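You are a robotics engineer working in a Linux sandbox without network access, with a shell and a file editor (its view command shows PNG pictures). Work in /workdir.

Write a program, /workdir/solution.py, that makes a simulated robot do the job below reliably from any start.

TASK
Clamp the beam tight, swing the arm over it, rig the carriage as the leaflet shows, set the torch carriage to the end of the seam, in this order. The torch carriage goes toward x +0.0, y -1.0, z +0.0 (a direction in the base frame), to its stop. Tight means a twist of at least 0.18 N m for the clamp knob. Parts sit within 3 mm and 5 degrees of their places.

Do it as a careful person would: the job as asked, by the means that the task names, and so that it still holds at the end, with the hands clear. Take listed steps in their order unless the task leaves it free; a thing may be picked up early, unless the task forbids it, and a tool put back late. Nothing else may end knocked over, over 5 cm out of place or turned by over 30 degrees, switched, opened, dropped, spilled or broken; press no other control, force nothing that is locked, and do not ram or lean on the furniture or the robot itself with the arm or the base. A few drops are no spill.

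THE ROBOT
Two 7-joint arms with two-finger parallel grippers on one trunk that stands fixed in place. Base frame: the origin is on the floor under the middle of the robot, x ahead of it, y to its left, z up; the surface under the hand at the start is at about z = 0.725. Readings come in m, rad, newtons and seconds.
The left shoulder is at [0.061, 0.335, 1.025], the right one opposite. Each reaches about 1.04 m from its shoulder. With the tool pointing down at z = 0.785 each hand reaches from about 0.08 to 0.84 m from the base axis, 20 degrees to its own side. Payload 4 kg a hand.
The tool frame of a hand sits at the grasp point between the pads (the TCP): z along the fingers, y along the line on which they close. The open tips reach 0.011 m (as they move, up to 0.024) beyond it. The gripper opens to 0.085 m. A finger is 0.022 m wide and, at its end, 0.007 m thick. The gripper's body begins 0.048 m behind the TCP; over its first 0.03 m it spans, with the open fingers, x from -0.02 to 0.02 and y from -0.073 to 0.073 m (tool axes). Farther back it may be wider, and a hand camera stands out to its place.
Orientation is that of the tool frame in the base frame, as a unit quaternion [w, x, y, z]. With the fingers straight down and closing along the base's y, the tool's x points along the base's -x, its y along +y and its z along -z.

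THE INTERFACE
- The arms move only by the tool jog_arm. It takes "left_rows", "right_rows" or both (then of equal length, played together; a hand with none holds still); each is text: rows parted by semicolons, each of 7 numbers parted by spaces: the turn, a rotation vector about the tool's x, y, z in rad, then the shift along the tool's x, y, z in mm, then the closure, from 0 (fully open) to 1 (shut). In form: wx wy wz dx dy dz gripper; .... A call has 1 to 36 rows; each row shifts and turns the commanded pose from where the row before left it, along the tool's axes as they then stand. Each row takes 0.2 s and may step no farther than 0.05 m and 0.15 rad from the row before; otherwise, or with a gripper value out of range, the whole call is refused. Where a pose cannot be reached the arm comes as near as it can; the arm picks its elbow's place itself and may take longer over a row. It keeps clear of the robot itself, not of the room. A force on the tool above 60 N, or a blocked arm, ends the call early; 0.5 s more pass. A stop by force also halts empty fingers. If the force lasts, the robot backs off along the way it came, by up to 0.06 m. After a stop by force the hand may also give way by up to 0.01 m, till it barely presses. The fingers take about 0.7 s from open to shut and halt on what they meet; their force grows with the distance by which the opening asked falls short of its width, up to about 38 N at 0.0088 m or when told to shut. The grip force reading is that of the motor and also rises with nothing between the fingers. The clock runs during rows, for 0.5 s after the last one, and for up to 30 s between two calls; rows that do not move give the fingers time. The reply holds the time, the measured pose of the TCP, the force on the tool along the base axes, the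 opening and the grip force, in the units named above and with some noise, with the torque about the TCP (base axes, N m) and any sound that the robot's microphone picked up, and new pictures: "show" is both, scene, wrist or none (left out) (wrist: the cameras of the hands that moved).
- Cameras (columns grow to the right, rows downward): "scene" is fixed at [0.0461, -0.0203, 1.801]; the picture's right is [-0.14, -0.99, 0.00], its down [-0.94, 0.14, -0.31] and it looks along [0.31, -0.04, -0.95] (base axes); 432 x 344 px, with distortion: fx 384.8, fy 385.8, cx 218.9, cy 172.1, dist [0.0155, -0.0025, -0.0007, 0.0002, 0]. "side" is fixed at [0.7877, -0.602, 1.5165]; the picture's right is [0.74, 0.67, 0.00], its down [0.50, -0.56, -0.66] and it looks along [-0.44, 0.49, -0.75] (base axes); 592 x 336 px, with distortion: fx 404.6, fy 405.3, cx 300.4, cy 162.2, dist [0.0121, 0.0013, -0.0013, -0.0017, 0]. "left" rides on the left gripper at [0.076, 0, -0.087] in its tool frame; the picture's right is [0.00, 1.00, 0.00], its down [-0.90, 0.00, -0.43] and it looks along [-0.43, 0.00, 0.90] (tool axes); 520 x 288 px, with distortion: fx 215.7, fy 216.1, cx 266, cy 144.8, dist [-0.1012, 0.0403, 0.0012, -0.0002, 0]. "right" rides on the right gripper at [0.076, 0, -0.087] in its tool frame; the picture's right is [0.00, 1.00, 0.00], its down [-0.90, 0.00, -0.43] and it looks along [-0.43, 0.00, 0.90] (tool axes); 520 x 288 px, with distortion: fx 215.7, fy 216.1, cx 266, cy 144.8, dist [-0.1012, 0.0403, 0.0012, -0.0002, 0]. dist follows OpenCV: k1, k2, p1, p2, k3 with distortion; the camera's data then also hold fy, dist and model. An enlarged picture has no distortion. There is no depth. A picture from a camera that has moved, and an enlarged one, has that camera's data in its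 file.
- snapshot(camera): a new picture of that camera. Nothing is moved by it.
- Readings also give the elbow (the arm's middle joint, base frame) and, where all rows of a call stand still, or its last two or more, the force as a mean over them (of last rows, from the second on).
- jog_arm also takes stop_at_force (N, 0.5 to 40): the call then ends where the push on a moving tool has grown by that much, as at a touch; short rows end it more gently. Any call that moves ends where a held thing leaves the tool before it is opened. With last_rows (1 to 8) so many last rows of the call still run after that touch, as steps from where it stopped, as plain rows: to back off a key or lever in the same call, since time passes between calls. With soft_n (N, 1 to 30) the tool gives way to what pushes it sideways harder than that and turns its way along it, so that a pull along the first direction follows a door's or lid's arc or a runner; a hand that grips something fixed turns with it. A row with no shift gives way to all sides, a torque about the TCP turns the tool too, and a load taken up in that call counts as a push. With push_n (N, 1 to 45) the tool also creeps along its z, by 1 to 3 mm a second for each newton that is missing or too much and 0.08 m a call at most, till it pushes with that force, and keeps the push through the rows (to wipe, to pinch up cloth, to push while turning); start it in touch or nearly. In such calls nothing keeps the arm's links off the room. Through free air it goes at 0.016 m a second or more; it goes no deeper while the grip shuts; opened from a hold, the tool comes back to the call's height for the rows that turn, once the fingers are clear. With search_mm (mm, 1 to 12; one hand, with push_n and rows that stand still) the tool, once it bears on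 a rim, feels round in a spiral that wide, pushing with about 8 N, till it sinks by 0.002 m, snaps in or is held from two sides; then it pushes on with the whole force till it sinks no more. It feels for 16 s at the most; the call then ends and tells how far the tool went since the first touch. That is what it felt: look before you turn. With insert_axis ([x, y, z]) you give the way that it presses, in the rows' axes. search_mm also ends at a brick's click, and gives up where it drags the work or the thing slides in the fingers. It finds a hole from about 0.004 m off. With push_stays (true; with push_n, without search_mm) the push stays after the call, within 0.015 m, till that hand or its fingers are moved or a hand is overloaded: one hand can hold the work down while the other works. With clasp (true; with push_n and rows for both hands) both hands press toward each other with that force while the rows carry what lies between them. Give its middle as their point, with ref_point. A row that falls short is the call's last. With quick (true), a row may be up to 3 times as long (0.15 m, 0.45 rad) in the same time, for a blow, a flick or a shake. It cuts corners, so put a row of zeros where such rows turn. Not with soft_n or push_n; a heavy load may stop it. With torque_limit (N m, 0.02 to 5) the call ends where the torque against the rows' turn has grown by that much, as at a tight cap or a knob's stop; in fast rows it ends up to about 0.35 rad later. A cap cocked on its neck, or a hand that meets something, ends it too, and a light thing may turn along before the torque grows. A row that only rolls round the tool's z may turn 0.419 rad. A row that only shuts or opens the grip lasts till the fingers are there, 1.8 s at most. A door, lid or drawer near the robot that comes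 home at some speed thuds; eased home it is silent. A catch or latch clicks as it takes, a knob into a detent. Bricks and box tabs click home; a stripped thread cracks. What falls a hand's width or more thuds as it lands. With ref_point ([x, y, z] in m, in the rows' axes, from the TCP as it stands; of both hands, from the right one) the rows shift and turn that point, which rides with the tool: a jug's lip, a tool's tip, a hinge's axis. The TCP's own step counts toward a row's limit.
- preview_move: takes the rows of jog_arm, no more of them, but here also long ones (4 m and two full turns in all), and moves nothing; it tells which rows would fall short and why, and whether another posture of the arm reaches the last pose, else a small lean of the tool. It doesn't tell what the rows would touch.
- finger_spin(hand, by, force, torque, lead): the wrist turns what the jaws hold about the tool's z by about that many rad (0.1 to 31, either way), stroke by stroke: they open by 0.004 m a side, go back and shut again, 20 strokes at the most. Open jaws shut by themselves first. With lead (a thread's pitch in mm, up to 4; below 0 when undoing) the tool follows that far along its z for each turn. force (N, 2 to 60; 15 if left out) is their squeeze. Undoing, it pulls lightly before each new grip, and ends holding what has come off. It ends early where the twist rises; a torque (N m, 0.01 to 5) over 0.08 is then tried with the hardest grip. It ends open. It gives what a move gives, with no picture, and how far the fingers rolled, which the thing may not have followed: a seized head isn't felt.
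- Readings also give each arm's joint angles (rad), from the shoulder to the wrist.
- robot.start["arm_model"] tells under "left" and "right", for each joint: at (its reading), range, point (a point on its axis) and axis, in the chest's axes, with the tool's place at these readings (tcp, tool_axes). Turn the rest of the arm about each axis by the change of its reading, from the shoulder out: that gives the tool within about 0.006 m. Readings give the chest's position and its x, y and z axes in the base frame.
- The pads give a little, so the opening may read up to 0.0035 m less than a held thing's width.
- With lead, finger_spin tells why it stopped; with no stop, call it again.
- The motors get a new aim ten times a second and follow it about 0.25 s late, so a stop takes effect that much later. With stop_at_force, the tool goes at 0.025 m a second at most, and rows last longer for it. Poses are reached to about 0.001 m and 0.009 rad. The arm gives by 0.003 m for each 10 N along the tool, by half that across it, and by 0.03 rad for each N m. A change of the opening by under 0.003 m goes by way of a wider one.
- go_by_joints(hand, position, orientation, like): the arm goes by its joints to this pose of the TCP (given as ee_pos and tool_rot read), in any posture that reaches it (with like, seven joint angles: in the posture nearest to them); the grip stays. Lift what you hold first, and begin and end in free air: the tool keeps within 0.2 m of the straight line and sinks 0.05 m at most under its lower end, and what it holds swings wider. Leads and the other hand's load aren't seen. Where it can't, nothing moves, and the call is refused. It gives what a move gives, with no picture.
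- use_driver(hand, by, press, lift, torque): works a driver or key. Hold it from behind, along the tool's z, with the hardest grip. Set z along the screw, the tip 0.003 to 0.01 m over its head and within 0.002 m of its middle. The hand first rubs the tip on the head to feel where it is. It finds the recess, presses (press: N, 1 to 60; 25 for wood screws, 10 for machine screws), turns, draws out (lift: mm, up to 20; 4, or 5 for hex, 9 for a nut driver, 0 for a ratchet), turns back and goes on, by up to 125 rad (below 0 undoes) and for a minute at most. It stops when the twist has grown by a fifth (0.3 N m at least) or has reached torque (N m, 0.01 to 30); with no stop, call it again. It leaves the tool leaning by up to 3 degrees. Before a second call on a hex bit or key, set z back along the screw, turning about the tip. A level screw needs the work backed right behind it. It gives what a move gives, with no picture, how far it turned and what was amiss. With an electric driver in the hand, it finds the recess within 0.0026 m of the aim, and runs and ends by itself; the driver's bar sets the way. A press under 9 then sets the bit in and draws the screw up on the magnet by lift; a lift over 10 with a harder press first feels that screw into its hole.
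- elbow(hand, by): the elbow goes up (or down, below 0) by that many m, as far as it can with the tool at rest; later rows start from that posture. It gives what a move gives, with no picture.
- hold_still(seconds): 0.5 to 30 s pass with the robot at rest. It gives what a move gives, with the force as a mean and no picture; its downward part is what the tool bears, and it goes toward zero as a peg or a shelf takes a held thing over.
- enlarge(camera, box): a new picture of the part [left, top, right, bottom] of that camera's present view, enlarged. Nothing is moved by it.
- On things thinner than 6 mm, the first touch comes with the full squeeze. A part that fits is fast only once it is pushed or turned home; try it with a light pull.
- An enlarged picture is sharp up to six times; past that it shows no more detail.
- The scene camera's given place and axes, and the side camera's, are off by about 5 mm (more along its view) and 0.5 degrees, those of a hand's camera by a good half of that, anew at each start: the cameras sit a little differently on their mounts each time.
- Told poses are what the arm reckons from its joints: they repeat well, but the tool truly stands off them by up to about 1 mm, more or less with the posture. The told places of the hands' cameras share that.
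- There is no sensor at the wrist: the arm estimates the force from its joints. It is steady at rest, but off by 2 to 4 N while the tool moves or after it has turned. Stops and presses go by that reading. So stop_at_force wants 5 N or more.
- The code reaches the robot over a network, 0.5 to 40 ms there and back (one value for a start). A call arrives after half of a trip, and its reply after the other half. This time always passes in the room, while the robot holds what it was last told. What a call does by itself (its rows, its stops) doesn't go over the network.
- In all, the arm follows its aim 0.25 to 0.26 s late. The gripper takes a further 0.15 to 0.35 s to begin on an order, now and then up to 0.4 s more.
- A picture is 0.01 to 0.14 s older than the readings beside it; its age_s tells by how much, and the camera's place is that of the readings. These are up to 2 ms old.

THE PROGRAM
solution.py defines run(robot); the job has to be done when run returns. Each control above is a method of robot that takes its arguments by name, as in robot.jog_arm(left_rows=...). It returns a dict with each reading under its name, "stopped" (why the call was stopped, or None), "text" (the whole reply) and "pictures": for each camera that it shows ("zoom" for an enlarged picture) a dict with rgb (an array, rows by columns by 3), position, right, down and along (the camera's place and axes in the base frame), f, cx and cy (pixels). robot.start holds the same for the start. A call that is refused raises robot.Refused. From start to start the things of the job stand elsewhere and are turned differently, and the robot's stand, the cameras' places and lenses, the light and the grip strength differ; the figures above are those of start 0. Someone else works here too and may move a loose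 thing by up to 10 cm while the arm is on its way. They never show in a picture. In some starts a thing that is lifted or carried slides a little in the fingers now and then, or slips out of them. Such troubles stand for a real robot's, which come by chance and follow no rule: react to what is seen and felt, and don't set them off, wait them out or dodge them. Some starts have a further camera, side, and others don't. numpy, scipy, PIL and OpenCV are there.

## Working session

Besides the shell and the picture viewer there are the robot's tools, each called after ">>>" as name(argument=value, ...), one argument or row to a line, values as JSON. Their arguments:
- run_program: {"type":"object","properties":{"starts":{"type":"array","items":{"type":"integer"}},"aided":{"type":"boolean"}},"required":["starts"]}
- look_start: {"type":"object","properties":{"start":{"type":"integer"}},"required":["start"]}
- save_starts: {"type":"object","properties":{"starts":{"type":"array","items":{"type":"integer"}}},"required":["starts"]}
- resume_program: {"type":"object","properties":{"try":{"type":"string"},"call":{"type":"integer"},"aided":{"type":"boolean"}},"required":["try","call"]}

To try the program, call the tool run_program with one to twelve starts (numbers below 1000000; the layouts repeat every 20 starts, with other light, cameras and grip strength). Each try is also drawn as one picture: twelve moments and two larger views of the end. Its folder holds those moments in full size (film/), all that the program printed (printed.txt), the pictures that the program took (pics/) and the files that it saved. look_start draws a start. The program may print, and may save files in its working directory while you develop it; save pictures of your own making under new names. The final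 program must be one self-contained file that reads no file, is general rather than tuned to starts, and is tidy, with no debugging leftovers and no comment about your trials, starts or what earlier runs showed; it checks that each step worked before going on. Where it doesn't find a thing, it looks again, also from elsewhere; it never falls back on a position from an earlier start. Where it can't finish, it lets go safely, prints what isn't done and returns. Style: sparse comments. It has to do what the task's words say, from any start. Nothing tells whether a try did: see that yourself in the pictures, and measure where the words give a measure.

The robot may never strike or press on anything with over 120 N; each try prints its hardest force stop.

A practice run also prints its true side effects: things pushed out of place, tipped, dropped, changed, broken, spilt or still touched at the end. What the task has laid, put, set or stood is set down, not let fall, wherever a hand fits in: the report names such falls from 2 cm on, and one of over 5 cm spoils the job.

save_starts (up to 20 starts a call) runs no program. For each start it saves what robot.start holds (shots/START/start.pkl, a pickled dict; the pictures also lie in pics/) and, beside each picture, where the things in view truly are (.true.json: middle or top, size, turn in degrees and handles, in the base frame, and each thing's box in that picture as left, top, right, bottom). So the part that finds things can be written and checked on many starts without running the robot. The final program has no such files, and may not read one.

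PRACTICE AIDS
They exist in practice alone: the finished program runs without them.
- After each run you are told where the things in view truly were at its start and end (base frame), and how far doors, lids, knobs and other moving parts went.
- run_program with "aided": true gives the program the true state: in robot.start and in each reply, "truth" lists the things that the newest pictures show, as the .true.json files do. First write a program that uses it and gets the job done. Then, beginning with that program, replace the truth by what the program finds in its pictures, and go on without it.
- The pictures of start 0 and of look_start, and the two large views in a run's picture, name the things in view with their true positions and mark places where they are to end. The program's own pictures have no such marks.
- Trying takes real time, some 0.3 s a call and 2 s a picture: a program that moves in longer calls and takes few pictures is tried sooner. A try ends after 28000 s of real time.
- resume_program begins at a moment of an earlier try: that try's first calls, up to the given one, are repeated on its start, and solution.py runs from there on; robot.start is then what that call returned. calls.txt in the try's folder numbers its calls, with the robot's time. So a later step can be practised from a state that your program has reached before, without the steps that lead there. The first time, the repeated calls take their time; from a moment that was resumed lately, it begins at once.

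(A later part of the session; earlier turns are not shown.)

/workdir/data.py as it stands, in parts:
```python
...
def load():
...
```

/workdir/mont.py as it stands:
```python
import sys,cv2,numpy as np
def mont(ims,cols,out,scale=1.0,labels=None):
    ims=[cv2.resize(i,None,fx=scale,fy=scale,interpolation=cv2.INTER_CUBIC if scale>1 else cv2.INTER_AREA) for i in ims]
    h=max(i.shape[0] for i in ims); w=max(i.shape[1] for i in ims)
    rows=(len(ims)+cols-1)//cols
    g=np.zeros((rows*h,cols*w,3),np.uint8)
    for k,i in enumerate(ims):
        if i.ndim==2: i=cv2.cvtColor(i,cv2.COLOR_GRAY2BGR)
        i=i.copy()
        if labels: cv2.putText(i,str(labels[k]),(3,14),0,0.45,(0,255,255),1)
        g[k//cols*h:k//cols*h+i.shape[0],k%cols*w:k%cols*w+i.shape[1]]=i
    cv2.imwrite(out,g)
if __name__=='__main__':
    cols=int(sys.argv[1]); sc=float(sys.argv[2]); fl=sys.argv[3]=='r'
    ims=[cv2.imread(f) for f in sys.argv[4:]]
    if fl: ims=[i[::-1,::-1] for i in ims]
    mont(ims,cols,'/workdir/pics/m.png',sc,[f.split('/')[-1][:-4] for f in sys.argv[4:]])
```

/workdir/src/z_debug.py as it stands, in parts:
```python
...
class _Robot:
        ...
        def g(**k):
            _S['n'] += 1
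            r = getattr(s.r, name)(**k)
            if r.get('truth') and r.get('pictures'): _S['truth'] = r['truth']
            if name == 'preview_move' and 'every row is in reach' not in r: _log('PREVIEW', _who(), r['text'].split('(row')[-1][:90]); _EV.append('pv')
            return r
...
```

>>> save_starts(
  starts=[1000,1001,1002,1003,1004,1005,1006,1007,1008,1009,1010,1011,1012,1013,1014,1015,1016,1017,1018,1019],
)

```text
shots/1000: start.pkl, pics/000_scene.true.json, pics/000_right.true.json, pics/000_left.true.json, pics/000_side.true.json
shots/1001: start.pkl, pics/000_scene.true.json, pics/000_right.true.json, pics/000_left.true.json, pics/000_side.true.json
shots/1002: start.pkl, pics/000_scene.true.json, pics/000_right.true.json, pics/000_left.true.json, pics/000_side.true.json
shots/1003: start.pkl, pics/000_scene.true.json, pics/000_right.true.json, pics/000_left.true.json, pics/000_side.true.json
shots/1004: start.pkl, pics/000_scene.true.json, pics/000_right.true.json, pics/000_left.true.json, pics/000_side.true.json
shots/1005: start.pkl, pics/000_scene.true.json, pics/000_right.true.json, pics/000_left.true.json, pics/000_side.true.json
shots/1006: start.pkl, pics/000_scene.true.json, pics/000_right.true.json, pics/000_left.true.json, pics/000_side.true.json
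shots/1007: start.pkl, pics/000_scene.true.json, pics/000_right.true.json, pics/000_left.true.json, pics/000_side.true.json
shots/1008: start.pkl, pics/000_scene.true.json, pics/000_right.true.json, pics/000_left.true.json, pics/000_side.true.json
shots/1009: start.pkl, pics/000_scene.true.json, pics/000_right.true.json, pics/000_left.true.json, pics/000_side.true.json
shots/1010: start.pkl, pics/000_scene.true.json, pics/000_right.true.json, pics/000_left.true.json, pics/000_side.true.json
shots/1011: start.pkl, pics/000_scene.true.json, pics/000_right.true.json, pics/000_left.true.json, pics/000_side.true.json
shots/1012: start.pkl, pics/000_scene.true.json, pics/000_right.true.json, pics/000_left.true.json, pics/000_side.true.json
shots/1013: start.pkl, pics/000_scene.true.json, pics/000_right.true.json, pics/000_left.true.json, pics/000_side.true.json
shots/1014: start.pkl, pics/000_scene.true.json, pics/000_right.true.json, pics/000_left.true.json, pics/000_side.true.json
shots/1015: start.pkl, pics/000_scene.true.json, pics/000_right.true.json, pics/000_left.true.json, pics/000_side.true.json
shots/1016: start.pkl, pics/000_scene.true.json, pics/000_right.true.json, pics/000_left.true.json, pics/000_side.true.json
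shots/1017: start.pkl, pics/000_scene.true.json, pics/000_right.true.json, pics/000_left.true.json, pics/000_side.true.json
shots/1018: start.pkl, pics/000_scene.true.json, pics/000_right.true.json, pics/000_left.true.json, pics/000_side.true.json
shots/1019: start.pkl, pics/000_scene.true.json, pics/000_right.true.json, pics/000_left.true.json, pics/000_side.true.json
```

>>> save_starts(
  starts=[1020,1021,1022,1023,1024,1025,1026,1027,1028,1029,1030,1031,1032,1033,1034,1035,1036,1037,1038,245],
)

```text
shots/1020: start.pkl, pics/000_scene.true.json, pics/000_right.true.json, pics/000_left.true.json, pics/000_side.true.json
shots/1021: start.pkl, pics/000_scene.true.json, pics/000_right.true.json, pics/000_left.true.json, pics/000_side.true.json
shots/1022: start.pkl, pics/000_scene.true.json, pics/000_right.true.json, pics/000_left.true.json, pics/000_side.true.json
shots/1023: start.pkl, pics/000_scene.true.json, pics/000_right.true.json, pics/000_left.true.json, pics/000_side.true.json
shots/1024: start.pkl, pics/000_scene.true.json, pics/000_right.true.json, pics/000_left.true.json, pics/000_side.true.json
shots/1025: start.pkl, pics/000_scene.true.json, pics/000_right.true.json, pics/000_left.true.json, pics/000_side.true.json
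shots/1026: start.pkl, pics/000_scene.true.json, pics/000_right.true.json, pics/000_left.true.json, pics/000_side.true.json
shots/1027: start.pkl, pics/000_scene.true.json, pics/000_right.true.json, pics/000_left.true.json, pics/000_side.true.json
shots/1028: start.pkl, pics/000_scene.true.json, pics/000_right.true.json, pics/000_left.true.json, pics/000_side.true.json
shots/1029: start.pkl, pics/000_scene.true.json, pics/000_right.true.json, pics/000_left.true.json, pics/000_side.true.json
shots/1030: start.pkl, pics/000_scene.true.json, pics/000_right.true.json, pics/000_left.true.json, pics/000_side.true.json
shots/1031: start.pkl, pics/000_scene.true.json, pics/000_right.true.json, pics/000_left.true.json, pics/000_side.true.json
shots/1032: start.pkl, pics/000_scene.true.json, pics/000_right.true.json, pics/000_left.true.json, pics/000_side.true.json
shots/1033: start.pkl, pics/000_scene.true.json, pics/000_right.true.json, pics/000_left.true.json, pics/000_side.true.json
shots/1034: start.pkl, pics/000_scene.true.json, pics/000_right.true.json, pics/000_left.true.json, pics/000_side.true.json
shots/1035: start.pkl, pics/000_scene.true.json, pics/000_right.true.json, pics/000_left.true.json, pics/000_side.true.json
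shots/1036: start.pkl, pics/000_scene.true.json, pics/000_right.true.json, pics/000_left.true.json, pics/000_side.true.json
shots/1037: start.pkl, pics/000_scene.true.json, pics/000_right.true.json, pics/000_left.true.json, pics/000_side.true.json
shots/1038: start.pkl, pics/000_scene.true.json, pics/000_right.true.json, pics/000_left.true.json, pics/000_side.true.json
shots/245: start.pkl, pics/000_scene.true.json, pics/000_right.true.json, pics/000_left.true.json, pics/000_side.true.json
```

>>> save_starts(
  starts=[1040,1041,1042,1043,1044,1045,1046,1047,1048,1049,1050,1051,1052,1053,1054,1055,1056,1057,1058,1059],
)

```text
shots/1040: start.pkl, pics/000_scene.true.json, pics/000_right.true.json, pics/000_left.true.json, pics/000_side.true.json
shots/1041: start.pkl, pics/000_scene.true.json, pics/000_right.true.json, pics/000_left.true.json, pics/000_side.true.json
shots/1042: start.pkl, pics/000_scene.true.json, pics/000_right.true.json, pics/000_left.true.json, pics/000_side.true.json
shots/1043: start.pkl, pics/000_scene.true.json, pics/000_right.true.json, pics/000_left.true.json, pics/000_side.true.json
shots/1044: start.pkl, pics/000_scene.true.json, pics/000_right.true.json, pics/000_left.true.json, pics/000_side.true.json
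shots/1045: start.pkl, pics/000_scene.true.json, pics/000_right.true.json, pics/000_left.true.json, pics/000_side.true.json
shots/1046: start.pkl, pics/000_scene.true.json, pics/000_right.true.json, pics/000_left.true.json, pics/000_side.true.json
shots/1047: start.pkl, pics/000_scene.true.json, pics/000_right.true.json, pics/000_left.true.json, pics/000_side.true.json
shots/1048: start.pkl, pics/000_scene.true.json, pics/000_right.true.json, pics/000_left.true.json, pics/000_side.true.json
shots/1049: start.pkl, pics/000_scene.true.json, pics/000_right.true.json, pics/000_left.true.json, pics/000_side.true.json
shots/1050: start.pkl, pics/000_scene.true.json, pics/000_right.true.json, pics/000_left.true.json, pics/000_side.true.json
shots/1051: start.pkl, pics/000_scene.true.json, pics/000_right.true.json, pics/000_left.true.json, pics/000_side.true.json
shots/1052: start.pkl, pics/000_scene.true.json, pics/000_right.true.json, pics/000_left.true.json, pics/000_side.true.json
shots/1053: start.pkl, pics/000_scene.true.json, pics/000_right.true.json, pics/000_left.true.json, pics/000_side.true.json
shots/1054: start.pkl, pics/000_scene.true.json, pics/000_right.true.json, pics/000_left.true.json, pics/000_side.true.json
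shots/1055: start.pkl, pics/000_scene.true.json, pics/000_right.true.json, pics/000_left.true.json, pics/000_side.true.json
shots/1056: start.pkl, pics/000_scene.true.json, pics/000_right.true.json, pics/000_left.true.json, pics/000_side.true.json
shots/1057: start.pkl, pics/000_scene.true.json, pics/000_right.true.json, pics/000_left.true.json, pics/000_side.true.json
shots/1058: start.pkl, pics/000_scene.true.json, pics/000_right.true.json, pics/000_left.true.json, pics/000_side.true.json
shots/1059: start.pkl, pics/000_scene.true.json, pics/000_right.true.json, pics/000_left.true.json, pics/000_side.true.json
```

>>> save_starts(
  starts=[1060,1061,1062,1063,1064,1065,1066,1067,1068,1069,1070,1071,1072,1073,1074,1075,1076,1077,1078,1079],
)

```text
shots/1060: start.pkl, pics/000_scene.true.json, pics/000_right.true.json, pics/000_left.true.json, pics/000_side.true.json
shots/1061: start.pkl, pics/000_scene.true.json, pics/000_right.true.json, pics/000_left.true.json, pics/000_side.true.json
shots/1062: start.pkl, pics/000_scene.true.json, pics/000_right.true.json, pics/000_left.true.json, pics/000_side.true.json
shots/1063: start.pkl, pics/000_scene.true.json, pics/000_right.true.json, pics/000_left.true.json, pics/000_side.true.json
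shots/1064: start.pkl, pics/000_scene.true.json, pics/000_right.true.json, pics/000_left.true.json, pics/000_side.true.json
shots/1065: start.pkl, pics/000_scene.true.json, pics/000_right.true.json, pics/000_left.true.json, pics/000_side.true.json
shots/1066: start.pkl, pics/000_scene.true.json, pics/000_right.true.json, pics/000_left.true.json, pics/000_side.true.json
shots/1067: start.pkl, pics/000_scene.true.json, pics/000_right.true.json, pics/000_left.true.json, pics/000_side.true.json
shots/1068: start.pkl, pics/000_scene.true.json, pics/000_right.true.json, pics/000_left.true.json, pics/000_side.true.json
shots/1069: start.pkl, pics/000_scene.true.json, pics/000_right.true.json, pics/000_left.true.json, pics/000_side.true.json
shots/1070: start.pkl, pics/000_scene.true.json, pics/000_right.true.json, pics/000_left.true.json, pics/000_side.true.json
shots/1071: start.pkl, pics/000_scene.true.json, pics/000_right.true.json, pics/000_left.true.json, pics/000_side.true.json
shots/1072: start.pkl, pics/000_scene.true.json, pics/000_right.true.json, pics/000_left.true.json, pics/000_side.true.json
shots/1073: start.pkl, pics/000_scene.true.json, pics/000_right.true.json, pics/000_left.true.json, pics/000_side.true.json
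shots/1074: start.pkl, pics/000_scene.true.json, pics/000_right.true.json, pics/000_left.true.json, pics/000_side.true.json
shots/1075: start.pkl, pics/000_scene.true.json, pics/000_right.true.json, pics/000_left.true.json, pics/000_side.true.json
shots/1076: start.pkl, pics/000_scene.true.json, pics/000_right.true.json, pics/000_left.true.json, pics/000_side.true.json
shots/1077: start.pkl, pics/000_scene.true.json, pics/000_right.true.json, pics/000_left.true.json, pics/000_side.true.json
shots/1078: start.pkl, pics/000_scene.true.json, pics/000_right.true.json, pics/000_left.true.json, pics/000_side.true.json
shots/1079: start.pkl, pics/000_scene.true.json, pics/000_right.true.json, pics/000_left.true.json, pics/000_side.true.json
```

>>> save_starts(
  starts=[1080,1081,1082,1083,1084,1085,1086,1087,1088,1089,1090,1091,1092,1093,1094,1095,1096,1097,1098,1099],
)

```text
shots/1080: start.pkl, pics/000_scene.true.json, pics/000_right.true.json, pics/000_left.true.json, pics/000_side.true.json
shots/1081: start.pkl, pics/000_scene.true.json, pics/000_right.true.json, pics/000_left.true.json, pics/000_side.true.json
shots/1082: start.pkl, pics/000_scene.true.json, pics/000_right.true.json, pics/000_left.true.json, pics/000_side.true.json
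shots/1083: start.pkl, pics/000_scene.true.json, pics/000_right.true.json, pics/000_left.true.json, pics/000_side.true.json
shots/1084: start.pkl, pics/000_scene.true.json, pics/000_right.true.json, pics/000_left.true.json, pics/000_side.true.json
shots/1085: start.pkl, pics/000_scene.true.json, pics/000_right.true.json, pics/000_left.true.json, pics/000_side.true.json
shots/1086: start.pkl, pics/000_scene.true.json, pics/000_right.true.json, pics/000_left.true.json, pics/000_side.true.json
shots/1087: start.pkl, pics/000_scene.true.json, pics/000_right.true.json, pics/000_left.true.json, pics/000_side.true.json
shots/1088: start.pkl, pics/000_scene.true.json, pics/000_right.true.json, pics/000_left.true.json, pics/000_side.true.json
shots/1089: start.pkl, pics/000_scene.true.json, pics/000_right.true.json, pics/000_left.true.json, pics/000_side.true.json
shots/1090: start.pkl, pics/000_scene.true.json, pics/000_right.true.json, pics/000_left.true.json, pics/000_side.true.json
shots/1091: start.pkl, pics/000_scene.true.json, pics/000_right.true.json, pics/000_left.true.json, pics/000_side.true.json
shots/1092: start.pkl, pics/000_scene.true.json, pics/000_right.true.json, pics/000_left.true.json, pics/000_side.true.json
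shots/1093: start.pkl, pics/000_scene.true.json, pics/000_right.true.json, pics/000_left.true.json, pics/000_side.true.json
shots/1094: start.pkl, pics/000_scene.true.json, pics/000_right.true.json, pics/000_left.true.json, pics/000_side.true.json
shots/1095: start.pkl, pics/000_scene.true.json, pics/000_right.true.json, pics/000_left.true.json, pics/000_side.true.json
shots/1096: start.pkl, pics/000_scene.true.json, pics/000_right.true.json, pics/000_left.true.json, pics/000_side.true.json
shots/1097: start.pkl, pics/000_scene.true.json, pics/000_right.true.json, pics/000_left.true.json, pics/000_side.true.json
shots/1098: start.pkl, pics/000_scene.true.json, pics/000_right.true.json, pics/000_left.true.json, pics/000_side.true.json
shots/1099: start.pkl, pics/000_scene.true.json, pics/000_right.true.json, pics/000_left.true.json, pics/000_side.true.json
```

```bash
cd /workdir && cat > light.py <<'E'
import pickle,glob,cv2,numpy as np
T=[]
for d in glob.glob('shots/*'):
    n=int(d.split('/')[1])
    if n<200: continue
    s=pickle.load(open(d+'/start.pkl','rb'))
    for side in ('left','right'):
        im=s['pictures'][side]['rgb'][:190].astype(np.float32); b=cv2.blur(im,(5,5))
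        m=(b.max(2)<1.25*b.min(2))&(b[...,1]>60)
        if m.sum()<2000: continue
        c=np.median(b[m],0); g=im[...,1]
        noise=np.median(abs(g-b[...,1])[m]); gx=abs(np.diff(g,axis=1)); wide=abs(g[:,5:]-g[:,:-5]); e=wide>50
        sharp=np.percentile(gx[:,2:-2][e]/wide[e],90)
        T.append((c[1],c[0]/c[1],c[2]/c[1],noise,sharp,n,side=='right'))
T=np.array(T); print(len(T))
for k,name in enumerate('G r/g b/g noise sharp'.split()):
    o=np.argsort(T[:,k]); print(name,' '.join('%.3g:%d%s'%(T[i,k],T[i,5],'lr'[int(T[i,6])]) for i in [*o[:5],*o[-7:]]))
E
python3 light.py
```

```text
200
G 111:1083r 112:1043l 115:1063l 115:1073l 116:1075l 167:1072l 170:1041r 170:1046l 187:245r 188:1034l 190:245l 207:1051r
r/g 0.897:1084r 0.9:1026l 0.911:1046l 0.913:1091l 0.917:1020l 1.01:1033l 1.01:1042l 1.01:1079l 1.02:1066r 1.03:1028r 1.03:1004l 1.03:1064l
b/g 0.88:1063l 0.918:1018l 0.919:1042l 0.919:1076l 0.921:1069l 1.01:1095r 1.02:1099r 1.02:1086l 1.02:1008r 1.02:1004r 1.02:1087l 1.03:1041l
noise 0.52:1053r 0.52:1090r 0.52:1056l 0.56:1095l 0.56:1016r 1.84:1081l 1.84:1081r 1.88:1094l 1.88:1029r 1.92:1028l 1.96:1037r 4.82:1046l
sharp 0.352:1022l 0.355:1079l 0.36:1067l 0.361:1080l 0.361:1052l 0.686:1044r 0.691:1028l 0.702:1073l 0.706:1015r 0.711:245l 0.717:1062r 0.719:1055r
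```

```bash
cd /workdir; ls; wc -l src/*; cat src/b_vision.py
```

```text
__pycache__
aided.py
base.py
cal.pkl
collect.py
data.py
dev.py
e1.py
e10.py
e11.py
e2.py
e3.py
e4.py
e5.py
e6.py
e7.py
e8.py
e9.py
ed.py
geo.py
gl.sh
he.pkl
head.py
lg.sh
light.py
mk.sh
mont.py
opt
pics
runs
shots
solution.py
src
src_020
start0
sv.py
sv2.py
t10.py
t11.py
t12.py
t13.py
t14.py
t15.py
t16.py
t17.py
t18.py
t19.py
t2.py
t20.py
t21.py
t22.py
t23.out
t23.py
t24.out
t24.py
t25.py
t26.py
t27.py
t28.py
t29.py
t3.py
t4.py
t5.py
t6.py
t7.py
t8.py
t9.py
tr.py
tri.py
truths.py
v1.py
v2.py
v3.py
v4.py
v5.py
  282 src/a_model.py
  301 src/b_vision.py
  299 src/c_arm.py
  164 src/d_plan.py
  260 src/e_scene.py
  331 src/f_job.py
   94 src/z_debug.py
 1731 total


# ---------------------------------------------------------------- vision

def camera_pose(picture):
    axes = np.c_[picture['right'], picture['down'], picture['along']]
    return frame(1000 * np.array(picture['position']), turn(turn_of(axes)))


class View:
    """An undistorted picture and its pose. Riders are bodies whose poses are in the camera's frame."""

    def __init__(self, picture, riders):
        self.rgb = cv2.GaussianBlur(picture['rgb'].astype(np.float32), (0, 0), 0.9)
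        self.f, self.centre = picture['f'], np.array([picture['cx'], picture['cy']])
        self.told = self.pose = camera_pose(picture)
        self.riders = riders

    def balance(self, table_colour):
        self.image = self.rgb / np.float32(table_colour) + 1e-3
        r, g, b = self.image.transpose(2, 0, 1)
        traits = cv2.merge([g, (r - g) / (r + g), (g - b) / (g + b)])
        self.classes = np.full(g.shape, OTHER, np.uint16)
        for colour, *ranges in COLOURS:
            self.classes[cv2.inRange(traits, *np.array(ranges, float).T) > 0] |= colour

    @property
    def eye(self):
        return self.pose[:3, 3]

    def project(self, points):
        p = local(self.pose, points)
        return p[..., :2] / np.maximum(p[..., 2:], 1) * self.f + self.centre

    def frames(self, pixels):
        return ((pixels > 2) & (pixels < np.array(self.rgb.shape[1::-1]) - 3)).all(-1)

    def sees(self, points, bodies):
        seen = self.frames(self.project(points))
        for body in (*(Body(r.shape, self.pose @ r.pose) for r in self.riders), *bodies):
            if seen.any():
                seen[seen] = ~body.shape.hides(local(body.pose, points[seen]), local(body.pose, self.eye), 1, 4)
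        return seen

    def at(self, layer, pixels):
        index = np.clip(np.rint(pixels).astype(int), 0, np.array(layer.shape[1::-1]) - 1)
        return layer[index[..., 1], index[..., 0]]

    def shows(self, colour, points):
        return self.at(self.classes, self.project(points)) & colour > 0


def edge_matches(view, shape, pose, bodies, reach):
    """For each visible edge point: how it moves with the pose, and the picture's edges near it."""
    points, tangents, inward, colours = shape.outline(local(pose, view.eye))
    points = carry(pose, points)
    seen = view.sees(points, bodies)
    if not seen.any():
        return None
    points, colours = points[seen], colours[seen]
    tangents, inward = tangents[seen] @ pose[:3, :3].T, inward[seen] @ pose[:3, :3].T
    across = unit(np.cross(tangents, points - view.eye))
    across *= np.where((across * inward).sum(1, keepdims=True) < 0, -1, 1)
    pixels = view.project(points)
    per_mm = view.project(points + across) - pixels
    pixel = 1 / norm(per_mm, axis=1, keepdims=True)
    step = np.maximum(reach / 12, 0.5 * pixel)
    offsets = np.arange(-15, 16) * step
    line = (pixels[:, None] + offsets[..., None] * per_mm[:, None]).astype(np.float32)
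    profile = cv2.remap(view.image, line, None, cv2.INTER_LINEAR, borderMode=cv2.BORDER_REPLICATE)
    change = profile[:, 4:] + profile[:, 3:-1] - profile[:, 1:-3] - profile[:, :-4]
    slope = norm(2 * change - change.mean(2, keepdims=True), axis=2)
    before, peak, after = slope[:, :-2], slope[:, 1:-1], slope[:, 2:]
    crest = (peak > before) & (peak >= after)
    offsets = offsets[:, 3:-3] + step * crest * (after - before) / (2 * abs(2 * peak - before - after) + 1e-9)
    faint = 0.06 + 0.14 * profile[:, 3:-3].mean(2)
    within = pixels[:, None] + (offsets + np.maximum(1.2, 2.5 * pixel))[..., None] * per_mm[:, None]
    coloured = view.at(view.classes, within) & colours[:, None] > 0
    weights = crest * peak ** 2 / (peak ** 2 + faint ** 2) * np.where(coloured, 1, 0.4)
    return np.c_[across, np.cross(points - pose[:3, 3], across)], offsets, weights, pixel


def fit(shape, pose, views, freedom, bodies=(), reaches=(8, 3)):
    """Move a pose onto the pictures' edges. Freedom holds the expected shifts and turns as columns.

    Returns the pose and the share of the outline that the pictures bear out.
    """
    freedom = np.diag(freedom) if np.ndim(freedom) == 1 else freedom
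    moved, support = np.zeros(freedom.shape[1]), 0
    for reach in reaches:
        matches = [m for m in (edge_matches(v, shape, pose, bodies, reach) for v in views) if m]
        if sum(len(m[0]) for m in matches) < 10:
            return pose, 0
        motion, offsets, weights, pixel = map(np.vstack, zip(*matches))
        motion, change = motion @ freedom, np.zeros_like(moved)
        sharp = np.maximum(0.3, 0.6 * pixel)
        for blur in np.geomspace(reach / 2, reach / 8, 8):
            blur = np.maximum(blur, sharp)
            pull = weights * np.exp(-0.5 * ((offsets - (motion @ change)[:, None]) / blur) ** 2)
            pull /= (pull.sum(1, keepdims=True) + 0.2) * (3 * blur) ** 2
            normal = (motion.T * pull.sum(1)) @ motion + np.eye(len(moved))
            change = np.linalg.solve(normal, motion.T @ (pull * offsets).sum(1) - moved)
        miss = (offsets - (motion @ change)[:, None]) / (2 * sharp)
        support = (weights * np.exp(-0.5 * miss ** 2)).max(1).mean()
        moved += change
        change = freedom @ change
        pose = frame(pose[:3, 3] + change[:3], turn(change[3:]) @ pose[:3, :3])
    return pose, support


SLIDING = (10, 10, 0, 0, 0, 0)
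FLAT = (10, 10, 0, 0, 0, 0.2)
UPRIGHT = (10, 10, 10, 0, 0, 0.2)
FREE = (10, 10, 10, 0.4, 0.4, 0.4)


def share_showing(colour, points, views, bodies):
    hits = np.concatenate([view.shows(colour, points)[view.sees(points, bodies)] for view in views])
    return hits.mean() if len(hits) else 0


def colour_share(shape, pose, views, bodies):
    return share_showing(shape.colour, carry(pose, shape.core(0.85)), views, bodies)


def best_fit(shape, guesses, views, freedom, bodies, reaches=(8, 3)):
    """The best pose that the guesses lead to, and how well edges and colour match there."""
    best = None, 0
    for guess in guesses:
        pose, support = fit(shape, guess, views, freedom, bodies, reaches)
        if support <= best[1] or (gaps(carry(pose, shape.core(0.7)), bodies, 1) < -1).mean() > 0.3:
            continue
        if freedom is not FREE or gaps(carry(pose, shape.skin(4)[0]), bodies, 7).min() < 6:
            best = max(best, (pose, support * colour_share(shape, pose, views, bodies) ** 0.5), key=lambda b: b[1])
    return best


def fit_resting(shape, guesses, views, bodies):
    """As best_fit, but the shape is taken to lie square unless the pictures speak against it."""
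    pose, quality = best_fit(shape, guesses, views, FREE, bodies, (8, 3, 2))
    square = guesses[0] if pose is None else pose
    k = abs(square[2, :3]).argmax()
    up = Z - square[2, 2] * square[:3, 2] if shape.is_round and k < 2 else square[2, k] * square[:3, k]
    square = frame(square[:3, 3], turn(swing(up, Z)) @ square[:3, :3])
    bottom = carry(square, shape.skin(4)[0])[:, 2].min()
    levels = [level for level in (0, PLATE.high[2]) if abs(level - bottom) < 4]
    square = raised(square, levels[0] - bottom) if levels else square
    found = best_fit(shape, [square], views, FLAT if levels else UPRIGHT, bodies, (5, 3, 2))
    return found if found[1] > 0.85 * quality else (pose, quality)


def fit_held(shape, hand, grasped, view, bodies):
    """The pose of a thing that may have slid between the pads, and its support."""
    freedom = np.kron(np.eye(2), hand[:3, :3]) * [5, 0.5, 5, 0.01, min(0.15, 3 / norm(shape.low)), 0.01]
    tries = []
    for aside, down in product((0, -6, 6), (0, 6, 12, 18)):
        guess = raised(hand @ frame(aside * X) @ grasped, -down)
        pose, support = fit(shape, guess, [view], freedom, bodies, (6, 3, 1.5))
        tries.append((pose, support - (0.06 if aside or down else 0)))
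    return max(tries, key=lambda t: t[1])


def patches(colour, views, cells, bodies, least=1):
    """Connected sets of grid cells that show a colour in the views that see them, largest first."""
    points = cells.reshape(-1, 3)
    hits = np.array([v.shows(colour, points) & v.frames(v.project(points)) for v in views])
    index = np.flatnonzero(hits.sum(0) >= least)
    index = index[gaps(points[index], bodies, 2) > 1]
    seen = np.array([v.sees(points[index], bodies) for v in views])
    votes = (hits[:, index] & seen).sum(0)
    mask = np.zeros(len(points), bool)
    mask[index] = (votes >= least) & (votes >= (0.5 if least == 1 else 0.75) * seen.sum(0))
    labels = ndimage.label(mask.reshape(cells.shape[:-1]))[0].ravel()[mask]
    sizes = np.bincount(labels)
    return [points[mask][labels == k] for k in np.argsort(-sizes)[:40] if sizes[k] >= 8]


def main_axes(points):
    """The directions in which points spread, as rows, from the least to the most."""
    return np.linalg.eigh(np.cov(points.T))[1].T


def find_standing(shape, views, bodies, middle=(0, 0), span=(450, 750)):
    """Look for a shape that stands upright on the table."""
    size, height = 2 * shape.half[0], -shape.low[2]
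    area = size[0] * size[1] * (np.pi / 4 if shape.is_round else 1)
    cells = grid(*(spread(m - s, m + s, 3) for m, s in zip(middle, span)), [height + shape.high[2]])
    guesses = []
    for patch in patches(shape.colour, views, cells, bodies):
        around = patch.mean(0) * [1, 1, 0] + circle(1, 0.2) * (size[1] + 10)
        if 0.35 < 9 * len(patch) / area < 2.5 and share_showing(TABLE, around, views, bodies) > 0.2:
            x = main_axes(patch)[2]
            pose = frame((*patch.mean(0)[:2], height), turn(np.arctan2(x[1], x[0]) * Z))
            extent = local(pose, patch)
            ends = np.c_[extent.min(0) + size / 2, extent.max(0) - size / 2]
            places = [[*e, e.mean()] if np.ptp(e) > 10 else [e.mean()] for e in ends[:2]]
            guesses += [pose @ frame((*place, 0)) for place in product(*places)]
    return best_fit(shape, guesses, views, FLAT, bodies, (min(12, size[0] / 4), 5, 3))


def find_fallen(shape, views, bodies, middle):
    """Look for a shape in any attitude, in views from several sides."""
    size = shape.high - shape.low
    span = 150 + size.max() / 4
    cells = grid(*(spread(m - span, m + span, 4) for m in middle[:2]), spread(3, 175, 4))
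    guesses = []
    for patch in patches(shape.colour, views, cells, bodies, 2)[:6]:
        thin, _, long = main_axes(patch)
        if shape.is_round:
            attitudes = [turn(swing(Z, z + 1e-6)) for z in (Z, -Z, thin, -thin, long, -long, *circle(1, 1)[::2])]
        else:
            y = unit(np.cross(Z, long + 1e-6))
            attitudes = [np.c_[x, y, np.cross(x, y)] @ turn(k * np.pi / 6 * X)
                         for x in (long, np.cross(y, Z)) for k in range(-2, 4)]
        guesses += [frame(patch.mean(0), axes) for axes in attitudes]
    return best_fit(shape, guesses, views, FREE, bodies, (14, 8, 5, 3))


def face_seam(pose, views):
    """The beam's pose, rolled so that z is on the face with the bright tack welds, or else on one not seen."""
    def tacks_show(rolled):
        contrasts = []
        for view, tack in product(views, TACKS):
            points = carry(rolled, np.outer([0, -9, 9], X) + tack)
            if unit(view.eye - points[0]) @ rolled[:3, 2] > 0.25 and view.sees(points, []).all():
                spot, *beside = view.at(view.rgb, view.project(points))[:, 1]
                contrasts.append(spot / (max(beside) + 1) - 1)
        return np.mean(contrasts) if contrasts else 0.25

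    return max((pose @ turned(k * np.pi / 2 * X) for k in range(4)), key=tacks_show)


def find_plate(views):
    for view in views:
        view.balance(np.full(3, np.median(view.rgb[..., 1])))
        r, g, b = view.rgb.transpose(2, 0, 1)
        view.classes[(r > 1.2 * g) & (g > 1.6 * b) & (g > 50)] |= ORANGE
    for patch in patches(ORANGE, views, grid(spread(100, 1000, 6), spread(-700, 700, 6), [12]), []):
        middle, size, degrees = cv2.minAreaRect(np.float32(patch[:, :2]))
        if 140 < min(size) < 260 and 380 < max(size) < 500:
            yaw = np.radians((degrees + (90 if size[0] < size[1] else 0)) % 180 - 90)
            pose = frame((*middle, 0), turn(yaw * Z))
            return best_fit(PLATE, [pose, pose @ frame(30 * X)], views, FLAT, [], (30, 12, 4))[0]
    return None


def find_leaflet(views, bodies):
    slope = turned(-LEAFLET_SLOPE * Y)

    def border(inset):
        foot = [(inset, y, 0) for y in spread(-200, 200, 20)]
        return carry(slope, foot + [(x, side * (210 - inset), 0) for x in spread(10, 130, 15) for side in (-1, 1)])

    def pale(points):
        return sum(v.shows(PALE, points) & v.frames(v.project(points)) for v in views).sum(-1)

    feet = grid(spread(110, 400, 10), spread(-300, 300, 12), [0]).reshape(-1, 1, 3)
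    guesses = []
    for yaw in spread(-0.25, 0.25, 0.05):
        axes = turn(yaw * Z)
        votes = pale(feet + border(10) @ axes.T) - pale(feet + border(-12) @ axes.T)
        guesses.append((votes.max(), frame(feet[votes.argmax(), 0], axes) @ slope))
    return best_fit(LEAFLET, [max(guesses, key=lambda g: g[0])[1]], views, FLAT, bodies, (20, 8))


def table_colour(views):
    beside = np.r_[spread(-450, -250, 10), spread(250, 450, 10)]
    points = grid(spread(-120, 120, 10), beside, [0]).reshape(-1, 3)
    return np.median(np.vstack([v.at(v.rgb, v.project(points[v.sees(points, [])])) for v in views]), 0)


def calibrate(views, base, bodies):
    """From the screws in the plate: the camera's true seat, and the pose of the robot's base."""
    def unpack(v):
        return frame(v[:3], turn(v[3:6] / 1000)), frame(v[6:9], turn(v[9] / 1000 * Z)) @ base

    def residuals(v):
        mount, pose = unpack(v)
        strays = v[10:].reshape(-1, 3)
        out = [v[:10] / [3, 3, 5, 4, 4, 4, 20, 20, 2, 50], v[10:] / 0.4]
        for k, screw, ray in sightings:
            p = local(shifted(pose @ views[k].told @ mount, strays[k]), screw)
            out.append((p[:2] / p[2] - ray) * views[k].f / 0.25)
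        return np.concatenate(out)

    values = np.zeros(10 + 3 * len(views))
    for starts in (grid((-6, 0, 6), (-6, 0, 6), [0]).reshape(-1, 3), np.zeros((1, 3))):
        mount, pose = unpack(values)
        sightings = []
        for (k, view), screw in product(enumerate(views), SCREWS):
            view.pose = pose @ view.told @ mount
            if view.sees(screw + 6 * circle(6, 6), bodies).all():
                tries = [fit(SCREW, frame(screw + s), [view], SLIDING, reaches=(5, 2)) for s in starts]
                found, support = max(tries, key=lambda t: t[1])
                if support > 0.6:
                    p = local(view.pose, found[:3, 3])
                    sightings.append((k, screw, p[:2] / p[2]))
        if len({k for k, _, _ in sightings}) < 4 or len({screw for _, screw, _ in sightings}) < 3:
            return None
        values = least_squares(residuals, values, loss='soft_l1').x
    return unpack(values)
```

```bash
cd /workdir; cat src/e_scene.py; cat t28.py t29.py dev.py
```

```text
# ---------------------------------------------------------------- scene

FOUND = 0.4
SURVEY = [(420, 560), (540, 400), (580, 240), (560, 80), (340, 150)]
SURVEY_HEIGHT = 1100


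class Scene:
    """What is known of the table, and the looking that keeps it up to date."""

    def __init__(self, robot):
        self.link = Link(robot)
        self.arms = [Arm(self.link, side) for side in ('left', 'right')]
        self.table, self.rig, self.carriage = (Body(shape, frame()) for shape in (TABLE_TOP, RIG, CARRIAGE))
        self.swing_arm = Body(SWING_ARM, frame((RAIL_X, PIVOT_Y, 0)))
        self.leaflet, self.block = Body(LEAFLET), Body(BLOCK)
        rig, carriage = self.rig, self.carriage
        self.beam = Part('beam', BEAM, rig, frame((BEAM_X, 0, 34.5), turn(np.pi / 2 * Z)), 17)
        self.straps = [Part('clamp strap', STRAP, rig, frame((STUD_X, y, 53)), 24, flips=True)
                       for y in (-STUD_Y, STUD_Y)]
        self.knobs = [Part('clamp knob', KNOB, rig, frame((STUD_X, y, 67.5)), 12, 7) for y in (STUD_Y, -STUD_Y)]
        self.disc = Part('brake disc', DISC, carriage, frame((RAIL_X, SPINDLE_Y, 57)), 45, flips=True)
        self.spool = Part('wire spool', SPOOL, carriage, frame((RAIL_X, SPINDLE_Y, 75)), 35, flips=True)
        self.cap = Part('spool cap', CAP, carriage, frame((RAIL_X, SPINDLE_Y, 96)), 9, 3, clicks=True)
        self.handle = Part('push handle', HANDLE, carriage, frame((RAIL_X, SOCKET_Y, 77)), 15, 6, clicks=True)
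        self.torch = Part('torch', TORCH, carriage, frame((BEAM_X, PIVOT_Y, 165)), 88, 5, clicks=True)
        self.on_table = [self.beam, self.spool, *self.straps, self.disc, *self.knobs, self.cap]
        self.parts = [*self.on_table, self.handle, self.torch]
        self.free_spots = [np.array([8, y, 12]) for y in (-100, -30)]

    def bodies(self, *but):
        bodies = [self.table, self.rig, self.carriage, self.swing_arm, self.leaflet, self.block]
        bodies += [part for part in self.parts if part.known]
        return [body for body in bodies if body.pose is not None and body not in but]

    @staticmethod
    def lookout(arm, station):
        return arm.base @ frame((station[0], arm.sign * station[1], SURVEY_HEIGHT), facing(arm.sign * np.pi / 2))

    def park(self, arm):
        rest = self.lookout(arm, SURVEY[0])
        if norm((arm.pose - rest)[:3, 3]) > 30:
            arm.travel(rest, self.bodies())

    def go(self, arm, pose):
        for other in self.arms:
            if other is not arm:
                self.park(other)
        arm.travel(pose, self.bodies())

    def go_to_see(self, arm, point, axes, distance, slant=0.25):
        """Aim the hand's camera at a point, with the tool's axes as nearly as comes easily."""
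        options = []
        for yaw in (0, -0.4, 0.4, -0.9, 0.9, -1.5, 1.5, -2.2, 2.2):
            ideal = arm.vantage(point, turn(yaw * Z) @ axes, distance, slant)
            pose = arm.within_reach(ideal, 12)
            pose = arm.within_reach(raised(pose, free_height(pose, arm.points, self.bodies(), 22) - pose[2, 3]), 12)
            cost = min(arm.strain(pose[None])[0], 15) + 4 * abs(yaw) + norm((pose - ideal)[:3, 3]) / 40
            options.append((cost, pose))
        for _, pose in sorted(options, key=lambda option: option[0])[:3]:
            with suppress(Trouble):
                return self.go(arm, pose)
        raise Trouble(f'the {arm.side} hand does not get to where it can see')

    def survey(self):
        views = {arm: [] for arm in self.arms}
        for arm in sorted(self.arms, key=lambda a: a.sign * a.reading[1, 3]):
            for station in SURVEY[::-1]:
                arm.opening = OPEN
                self.go(arm, self.lookout(arm, station))
                views[arm].append(arm.look())
        return views

    def overview(self):
        """Views of the rig and of the table all round it."""
        views = []
        for arm in self.arms:
            arm.opening = OPEN
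            for x, y in ((-110, 60), (150, 40), (170, 260), (150, 480), (-60, 600), (-90, 360)):
                self.go_to_see(arm, np.array([x, arm.sign * y, 0]), facing(arm.sign * np.pi / 2), 420)
                views.append(arm.look())
        return views

    def explore(self):
        for arm in sorted(self.arms, key=lambda a: -a.sign * a.reading[1, 3]):
            arm.move([raised(arm.aim, max(0, SURVEY_HEIGHT - arm.reading[2, 3]))])
            self.park(arm)
        for _ in range(2):
            own = self.survey()
            views = sum(own.values(), [])
            plate = find_plate(views)
            if plate is not None:
                break
        else:
            raise Trouble('the rig is not in sight')
        for arm in self.arms:
            arm.base = inverse(plate) @ arm.base
            arm.table_colour = table_colour([arm.adjust(view) for view in own[arm]])
            own[arm] = [arm.adjust(view) for view in own[arm]]
        self.find_tall_things(views)
        for arm in self.arms:
            self.calibrate(arm, own[arm])
        self.find_things(views)
        if self.leaflet.pose is None or not all(part.known for part in self.parts):
            self.find_things(self.overview())
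        if self.block.pose is None:
            raise Trouble('the torch block is not in sight')
        if self.beam.known:
            self.free_spots.append(self.beam.position * [1, 1, 0])
        for a, b in (self.straps, self.knobs):
            if a.known and b.known and (a.position - b.position) @ (a.goal - b.goal)[:3, 3] < 0:
                a.pose, b.pose = b.pose, a.pose

    def calibrate(self, arm, survey):
        s, views = arm.sign, list(survey)
        for distance in (310, 270):
            for y, yaw, pitch in ((210, -1.7, 0), (0, 0, 0), (210, 0, 0.5), (210, 1.7, 0), (210, 1.57, -0.5),
                                  (-210, 1.3, -0.5)):
                self.go_to_see(arm, np.array([-36, s * y, 14]), facing(np.pi + s * yaw, pitch), distance, 0.37)
                views += [arm.look((-36, s * end, 14), 160) for end in ([y] if y else [-210, 210])]
            found = calibrate(views, arm.base, self.bodies())
            if found:
                arm.mount, arm.base = found
                arm.relate_readings()
                return [arm.adjust(view) for view in survey]
        raise Trouble('the screws of the rig are not in sight')

    @staticmethod
    def note(body, pose, quality, least=FOUND):
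        if quality > least:
            body.pose, body.known = pose, True
        return quality > least

    def find_tall_things(self, views):
        self.note(self.leaflet, *find_leaflet(views, self.bodies(self.leaflet)), 0.12)
        self.find_block(views)

    def find_things(self, views):
        self.find_tall_things(views)
        for part in self.on_table:
            if not part.known:
                self.note(part, *find_standing(part.shape, views, self.bodies()))

    def find_block(self, views, *region):
        others = self.bodies(self.block, self.handle, self.torch)
        if self.note(self.block, *find_standing(BLOCK, views, others, *region), 0.33):
            for part, seat in ((self.handle, (35, 0, 25)), (self.torch, (-30, 0, 20))):
                guesses = [self.block.pose @ turned(yaw * Z) @ frame(seat) for yaw in (0, np.pi)]
                if not part.fitted:
                    self.note(part, *best_fit(part.shape, guesses, views, SLIDING, others), 0.25)

    def refresh(self, views, spot):
        """Follow up loose things near a spot that are no longer where they were."""
        for body in (self.block, *(part for part in self.on_table if part.known and not part.fitted)):
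            if body.pose is None or norm((body.position - spot)[:2]) > 320:
                continue
            others = self.bodies(body)
            in_sight = any(view.sees(body.position[None], others)[0] for view in views)
            if in_sight and best_fit(body.shape, [body.pose], views, FLAT, others, (4,))[1] > FOUND:
                continue
            if body is not self.block:
                span = 2 * [110 + body.size / 2]
                self.note(body, *find_standing(body.shape, views, others, body.position, span), 0.5)
            elif in_sight:
                self.find_block(views, body.position, (190, 190))

    def arm_for(self, spot):
        return min(self.arms, key=lambda a: abs(norm((spot - carry(a.base, a.shoulder))[:2]) - 420))

    def look_around(self, spot):
        spot = np.r_[spot[:2], 20]
        arm = self.arm_for(spot)
        out = spot - carry(arm.base, arm.shoulder)
        views = []
        for roll in (-2.3, -0.8, 0.8, 2.3):
            arm.opening = OPEN
            self.go_to_see(arm, spot, facing(np.arctan2(out[1], out[0]) + np.pi + roll, -0.15), 320)
            views.append(arm.look())
        self.refresh(views, spot)
        return views

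    def leads(self, part):
        """Spots where a missing part may be: where it was last, then wherever its colour shows."""
        def doubt(spot):
            on_table = share_showing(TABLE | ORANGE, spot + 60 * circle(1, 0.2), views, self.bodies(part))
            return norm(spot - last) - 1500 * on_table

        last = np.zeros(3) if part.pose is None else part.position
        if part.pose is not None:
            yield last
        views = self.overview()
        self.find_block(views)
        if part.known or self.note(part, *find_standing(part.shape, views, self.bodies(part))):
            yield part.position
        cells = grid(spread(-260, 450, 3), spread(-750, 750, 3), [15])
        spots = [patch.mean(0) for patch in patches(part.shape.colour, views, cells, self.bodies(part))
                 if 100 < 9 * len(patch) < 120 * part.size]
        yield from sorted(spots, key=doubt)[:4]

    def locate(self, part, guesses, views):
        """The part's pose near one of the guesses, with a check of which end or face is up."""
        pose, quality = fit_resting(part.shape, guesses, views, self.bodies(part))
        if not quality or part.flips:
            return pose, quality
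        if part is self.beam:
            return face_seam(pose, views), quality
        flipped = fit_resting(part.shape, [pose @ turned(np.pi * X)], views, self.bodies(part))
        margin = -0.08 if pose[2, 2] < -0.5 else 0.08
        return flipped if flipped[1] > max(0, quality + margin) else (pose, quality)

    def hunt(self, part):
        if part.mount is self.carriage:
            with suppress(Trouble):
                self.sight_carriage(self.arm_for(part.goal[:3, 3]))
        finds = [(None, 0)]
        for spot in self.leads(part):
            views, others = self.look_around(spot), self.bodies(part)
            guesses = [raised(part.goal, part.slack), part.pose, find_fallen(part.shape, views, others, spot)[0],
                       find_standing(part.shape, views, others, spot, 2 * [200 + part.size / 2])[0]]
            finds.append(self.locate(part, [pose for pose in guesses if pose is not None], views))
            if finds[-1][1] > FOUND:
                break
        part.known = self.note(part, *max(finds, key=lambda find: find[1]), 0.28)
        if not part.known:
            raise Trouble(f'the {part.name} is not in sight')

    def examine(self, part, views):
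        """Measure the part's pose anew in close views. Returns how far it is from where it was thought."""
        before = part.pose
        part.known = self.note(part, *self.locate(part, [before], views), 0.3)
        if not part.known:
            raise Trouble(f'the {part.name} is not where it was')
        return max(*norm(part.ends(part.pose) - part.ends(before), axis=1), 30 * norm((part.pose - before)[:3, 2]))

    def move_carriage(self, y):
        shift = (np.clip(y, -TRAVEL, 0) - self.carriage.position[1]) * Y
        for body in (self.carriage, self.swing_arm, *(p for p in self.parts if p.fitted and p.mount is self.carriage)):
            body.pose = shifted(body.pose, shift)

    def sight_carriage(self, arm):
        middle = carry(self.carriage.pose, (RAIL_X - 20, PIVOT_Y - 10, 100))
        arm.opening = OPEN
        self.go_to_see(arm, middle, facing(np.pi), 300)
        views = [arm.look(middle, 280)]
        guesses = [frame(y * Y) for y in spread(-TRAVEL, 0, 11)]
        pose, quality = best_fit(CARRIAGE, guesses, views, (0, 10, 0, 0, 0, 0), self.bodies(self.carriage, self.rig))
        if quality < 0.2:
            raise Trouble('the carriage is not in sight')
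        self.move_carriage(pose[1, 3])
        return views

    def sight_swing(self, arm):
        """Measure the angle of the swing arm."""
        views = self.sight_carriage(arm)
        guesses = [frame(self.swing_arm.position, turn(-a * Z)) for a in spread(0, np.pi / 2, 0.12)]
        if not self.note(self.swing_arm, *best_fit(SWING_ARM, guesses, views, (0, 0, 0, 0, 0, 0.2), []), 0.2):
            raise Trouble('the swing arm is not in sight')
        return -turn_of(self.swing_arm.pose[:3, :3])[2]
from dev import *
r='028_start245'
V=survey_views(r); B=[b for b in first_state(r) if b.shape is not DISC]
T=frame((531-550.6,148+149.7,5)); F=frame((390.1,-281.3,5))
for P in (T,F):
    p,s=fit(DISC,P,V,FLAT,B,(10,5,3)); print(p[:3,3],s,colour_share(DISC,p,V,B))
ims=[];lab=[]
for P in (T,F):
  for k,v in enumerate(V):
    if v.sees(P[None,:3,3],B)[0]:
        ims.append(overlay(v,[(DISC,P)],3,240)); lab.append(k)
        c=v.at(v.image,v.project(P[:3,3]+13*circle(1,.5)+5*Z)).mean(0); t=v.at(v.image,v.project(P[:3,3]+40*circle(1,.5)-5*Z)).mean(0)
        f=lambda c:np.array([c[1],100*(c[0]-c[1])/(c[0]+c[1]),100*(c[1]-c[2])/(c[1]+c[2])])
        print(k,f(c),f(t))
mont(ims,6,'pics/m.png',1,lab)
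from dev import *
import re
T=[];Q={}
for r in sorted(glob.glob('runs/02[013578]_*')):
    r=r.split('/')[-1]; R=raw(r)
    for s in ('left','right'):
        tc=[d for d in R if d['side']==s][-1]['tc']; T.append((tc[1],tc[0]/tc[1],tc[2]/tc[1],int(r[9:])))
    for l in open(f'runs/{r}/log.txt'):
        m=re.match(r'NOTE (find_things/explore|find_block/find_tall_things/find_things|find_tall_things/find_things\S*) (.*) q([\d.]+)',l)
        if m: Q.setdefault(m[2] or m[1][:10],[]).append((float(m[3]),r[9:]))
T=np.array(T); print(len(T)); 
for k in range(3):
    o=np.argsort(T[:,k]); print([(round(T[i,k],2).item(),int(T[i,3])) for i in [*o[:4],*o[-6:]]])
for n,q in Q.items(): print(n,sorted(q)[:4])
import os; os.environ['OMP_NUM_THREADS']=os.environ['OPENBLAS_NUM_THREADS']='1'
import numpy as np, cv2, glob, time, pickle, sys
np.set_printoptions(suppress=True,linewidth=220,precision=2)
for f in sorted(glob.glob('/workdir/src/[a-y]_*.py')): exec(compile(open(f).read(),f,'exec'))
from mont import mont
G=globals()
@lru_cache(4)
def raw(run): return pickle.load(open(glob.glob(f'/workdir/runs/{run}/views.pkl')[-1],'rb'))
def view(run,k):
    d=raw(run)[k]; p=dict(d['p']); p['rgb']=cv2.imdecode(p['rgb'],1)[:,:,::-1]
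    v=View(p,[Body(fingers(round(d['w'])),d['rider'])]); v.pose=d['pose']; v.d=d; v.raw=p['rgb']
    if d['tc'] is not None: v.balance(d['tc'])
    v.B=[Body(G[n],P) for n,P in d['bodies']]
    return v
def overlay(v,items,scale=2,crop=None,bodies=()):
    im=cv2.resize(np.ascontiguousarray(v.raw[:,:,::-1]),None,fx=scale,fy=scale,interpolation=cv2.INTER_CUBIC)
    im=(255*(im/255)**G.get('GAMMA',0.75)).astype(np.uint8)
    for sh,T in items:
        P=carry(T,sh.outline(local(T,v.eye))[0]); P=P[v.sees(P,bodies)]
        for u in (v.project(P)+.5)*scale-.5: cv2.circle(im,tuple(np.rint(u*8).astype(int)),6,(0,255,0),-1,cv2.LINE_AA,3)
    if crop:
        c=(v.project(items[0][1][:3,3])+.5)*scale-.5
        im=cv2.getRectSubPix(im,(crop,crop),(float(round(c[0])),float(round(c[1]))))
    return im
def survey_views(r):
    V=[view(r,k) for k in range(10)]
    for v in V:
        d=[d for d in raw(r) if d['side']==v.d['side']][-1]
        mount=inverse(d['base']@camera_pose(d['p']))@d['pose']
        v.pose=d['base']@v.told@mount; v.balance(d['tc'])
    return V
def first_state(r):
    d=[d for d in raw(r) if 'explore' not in d['who']][0]
    return [Body(G[n],P) for n,P in d['bodies']]
```

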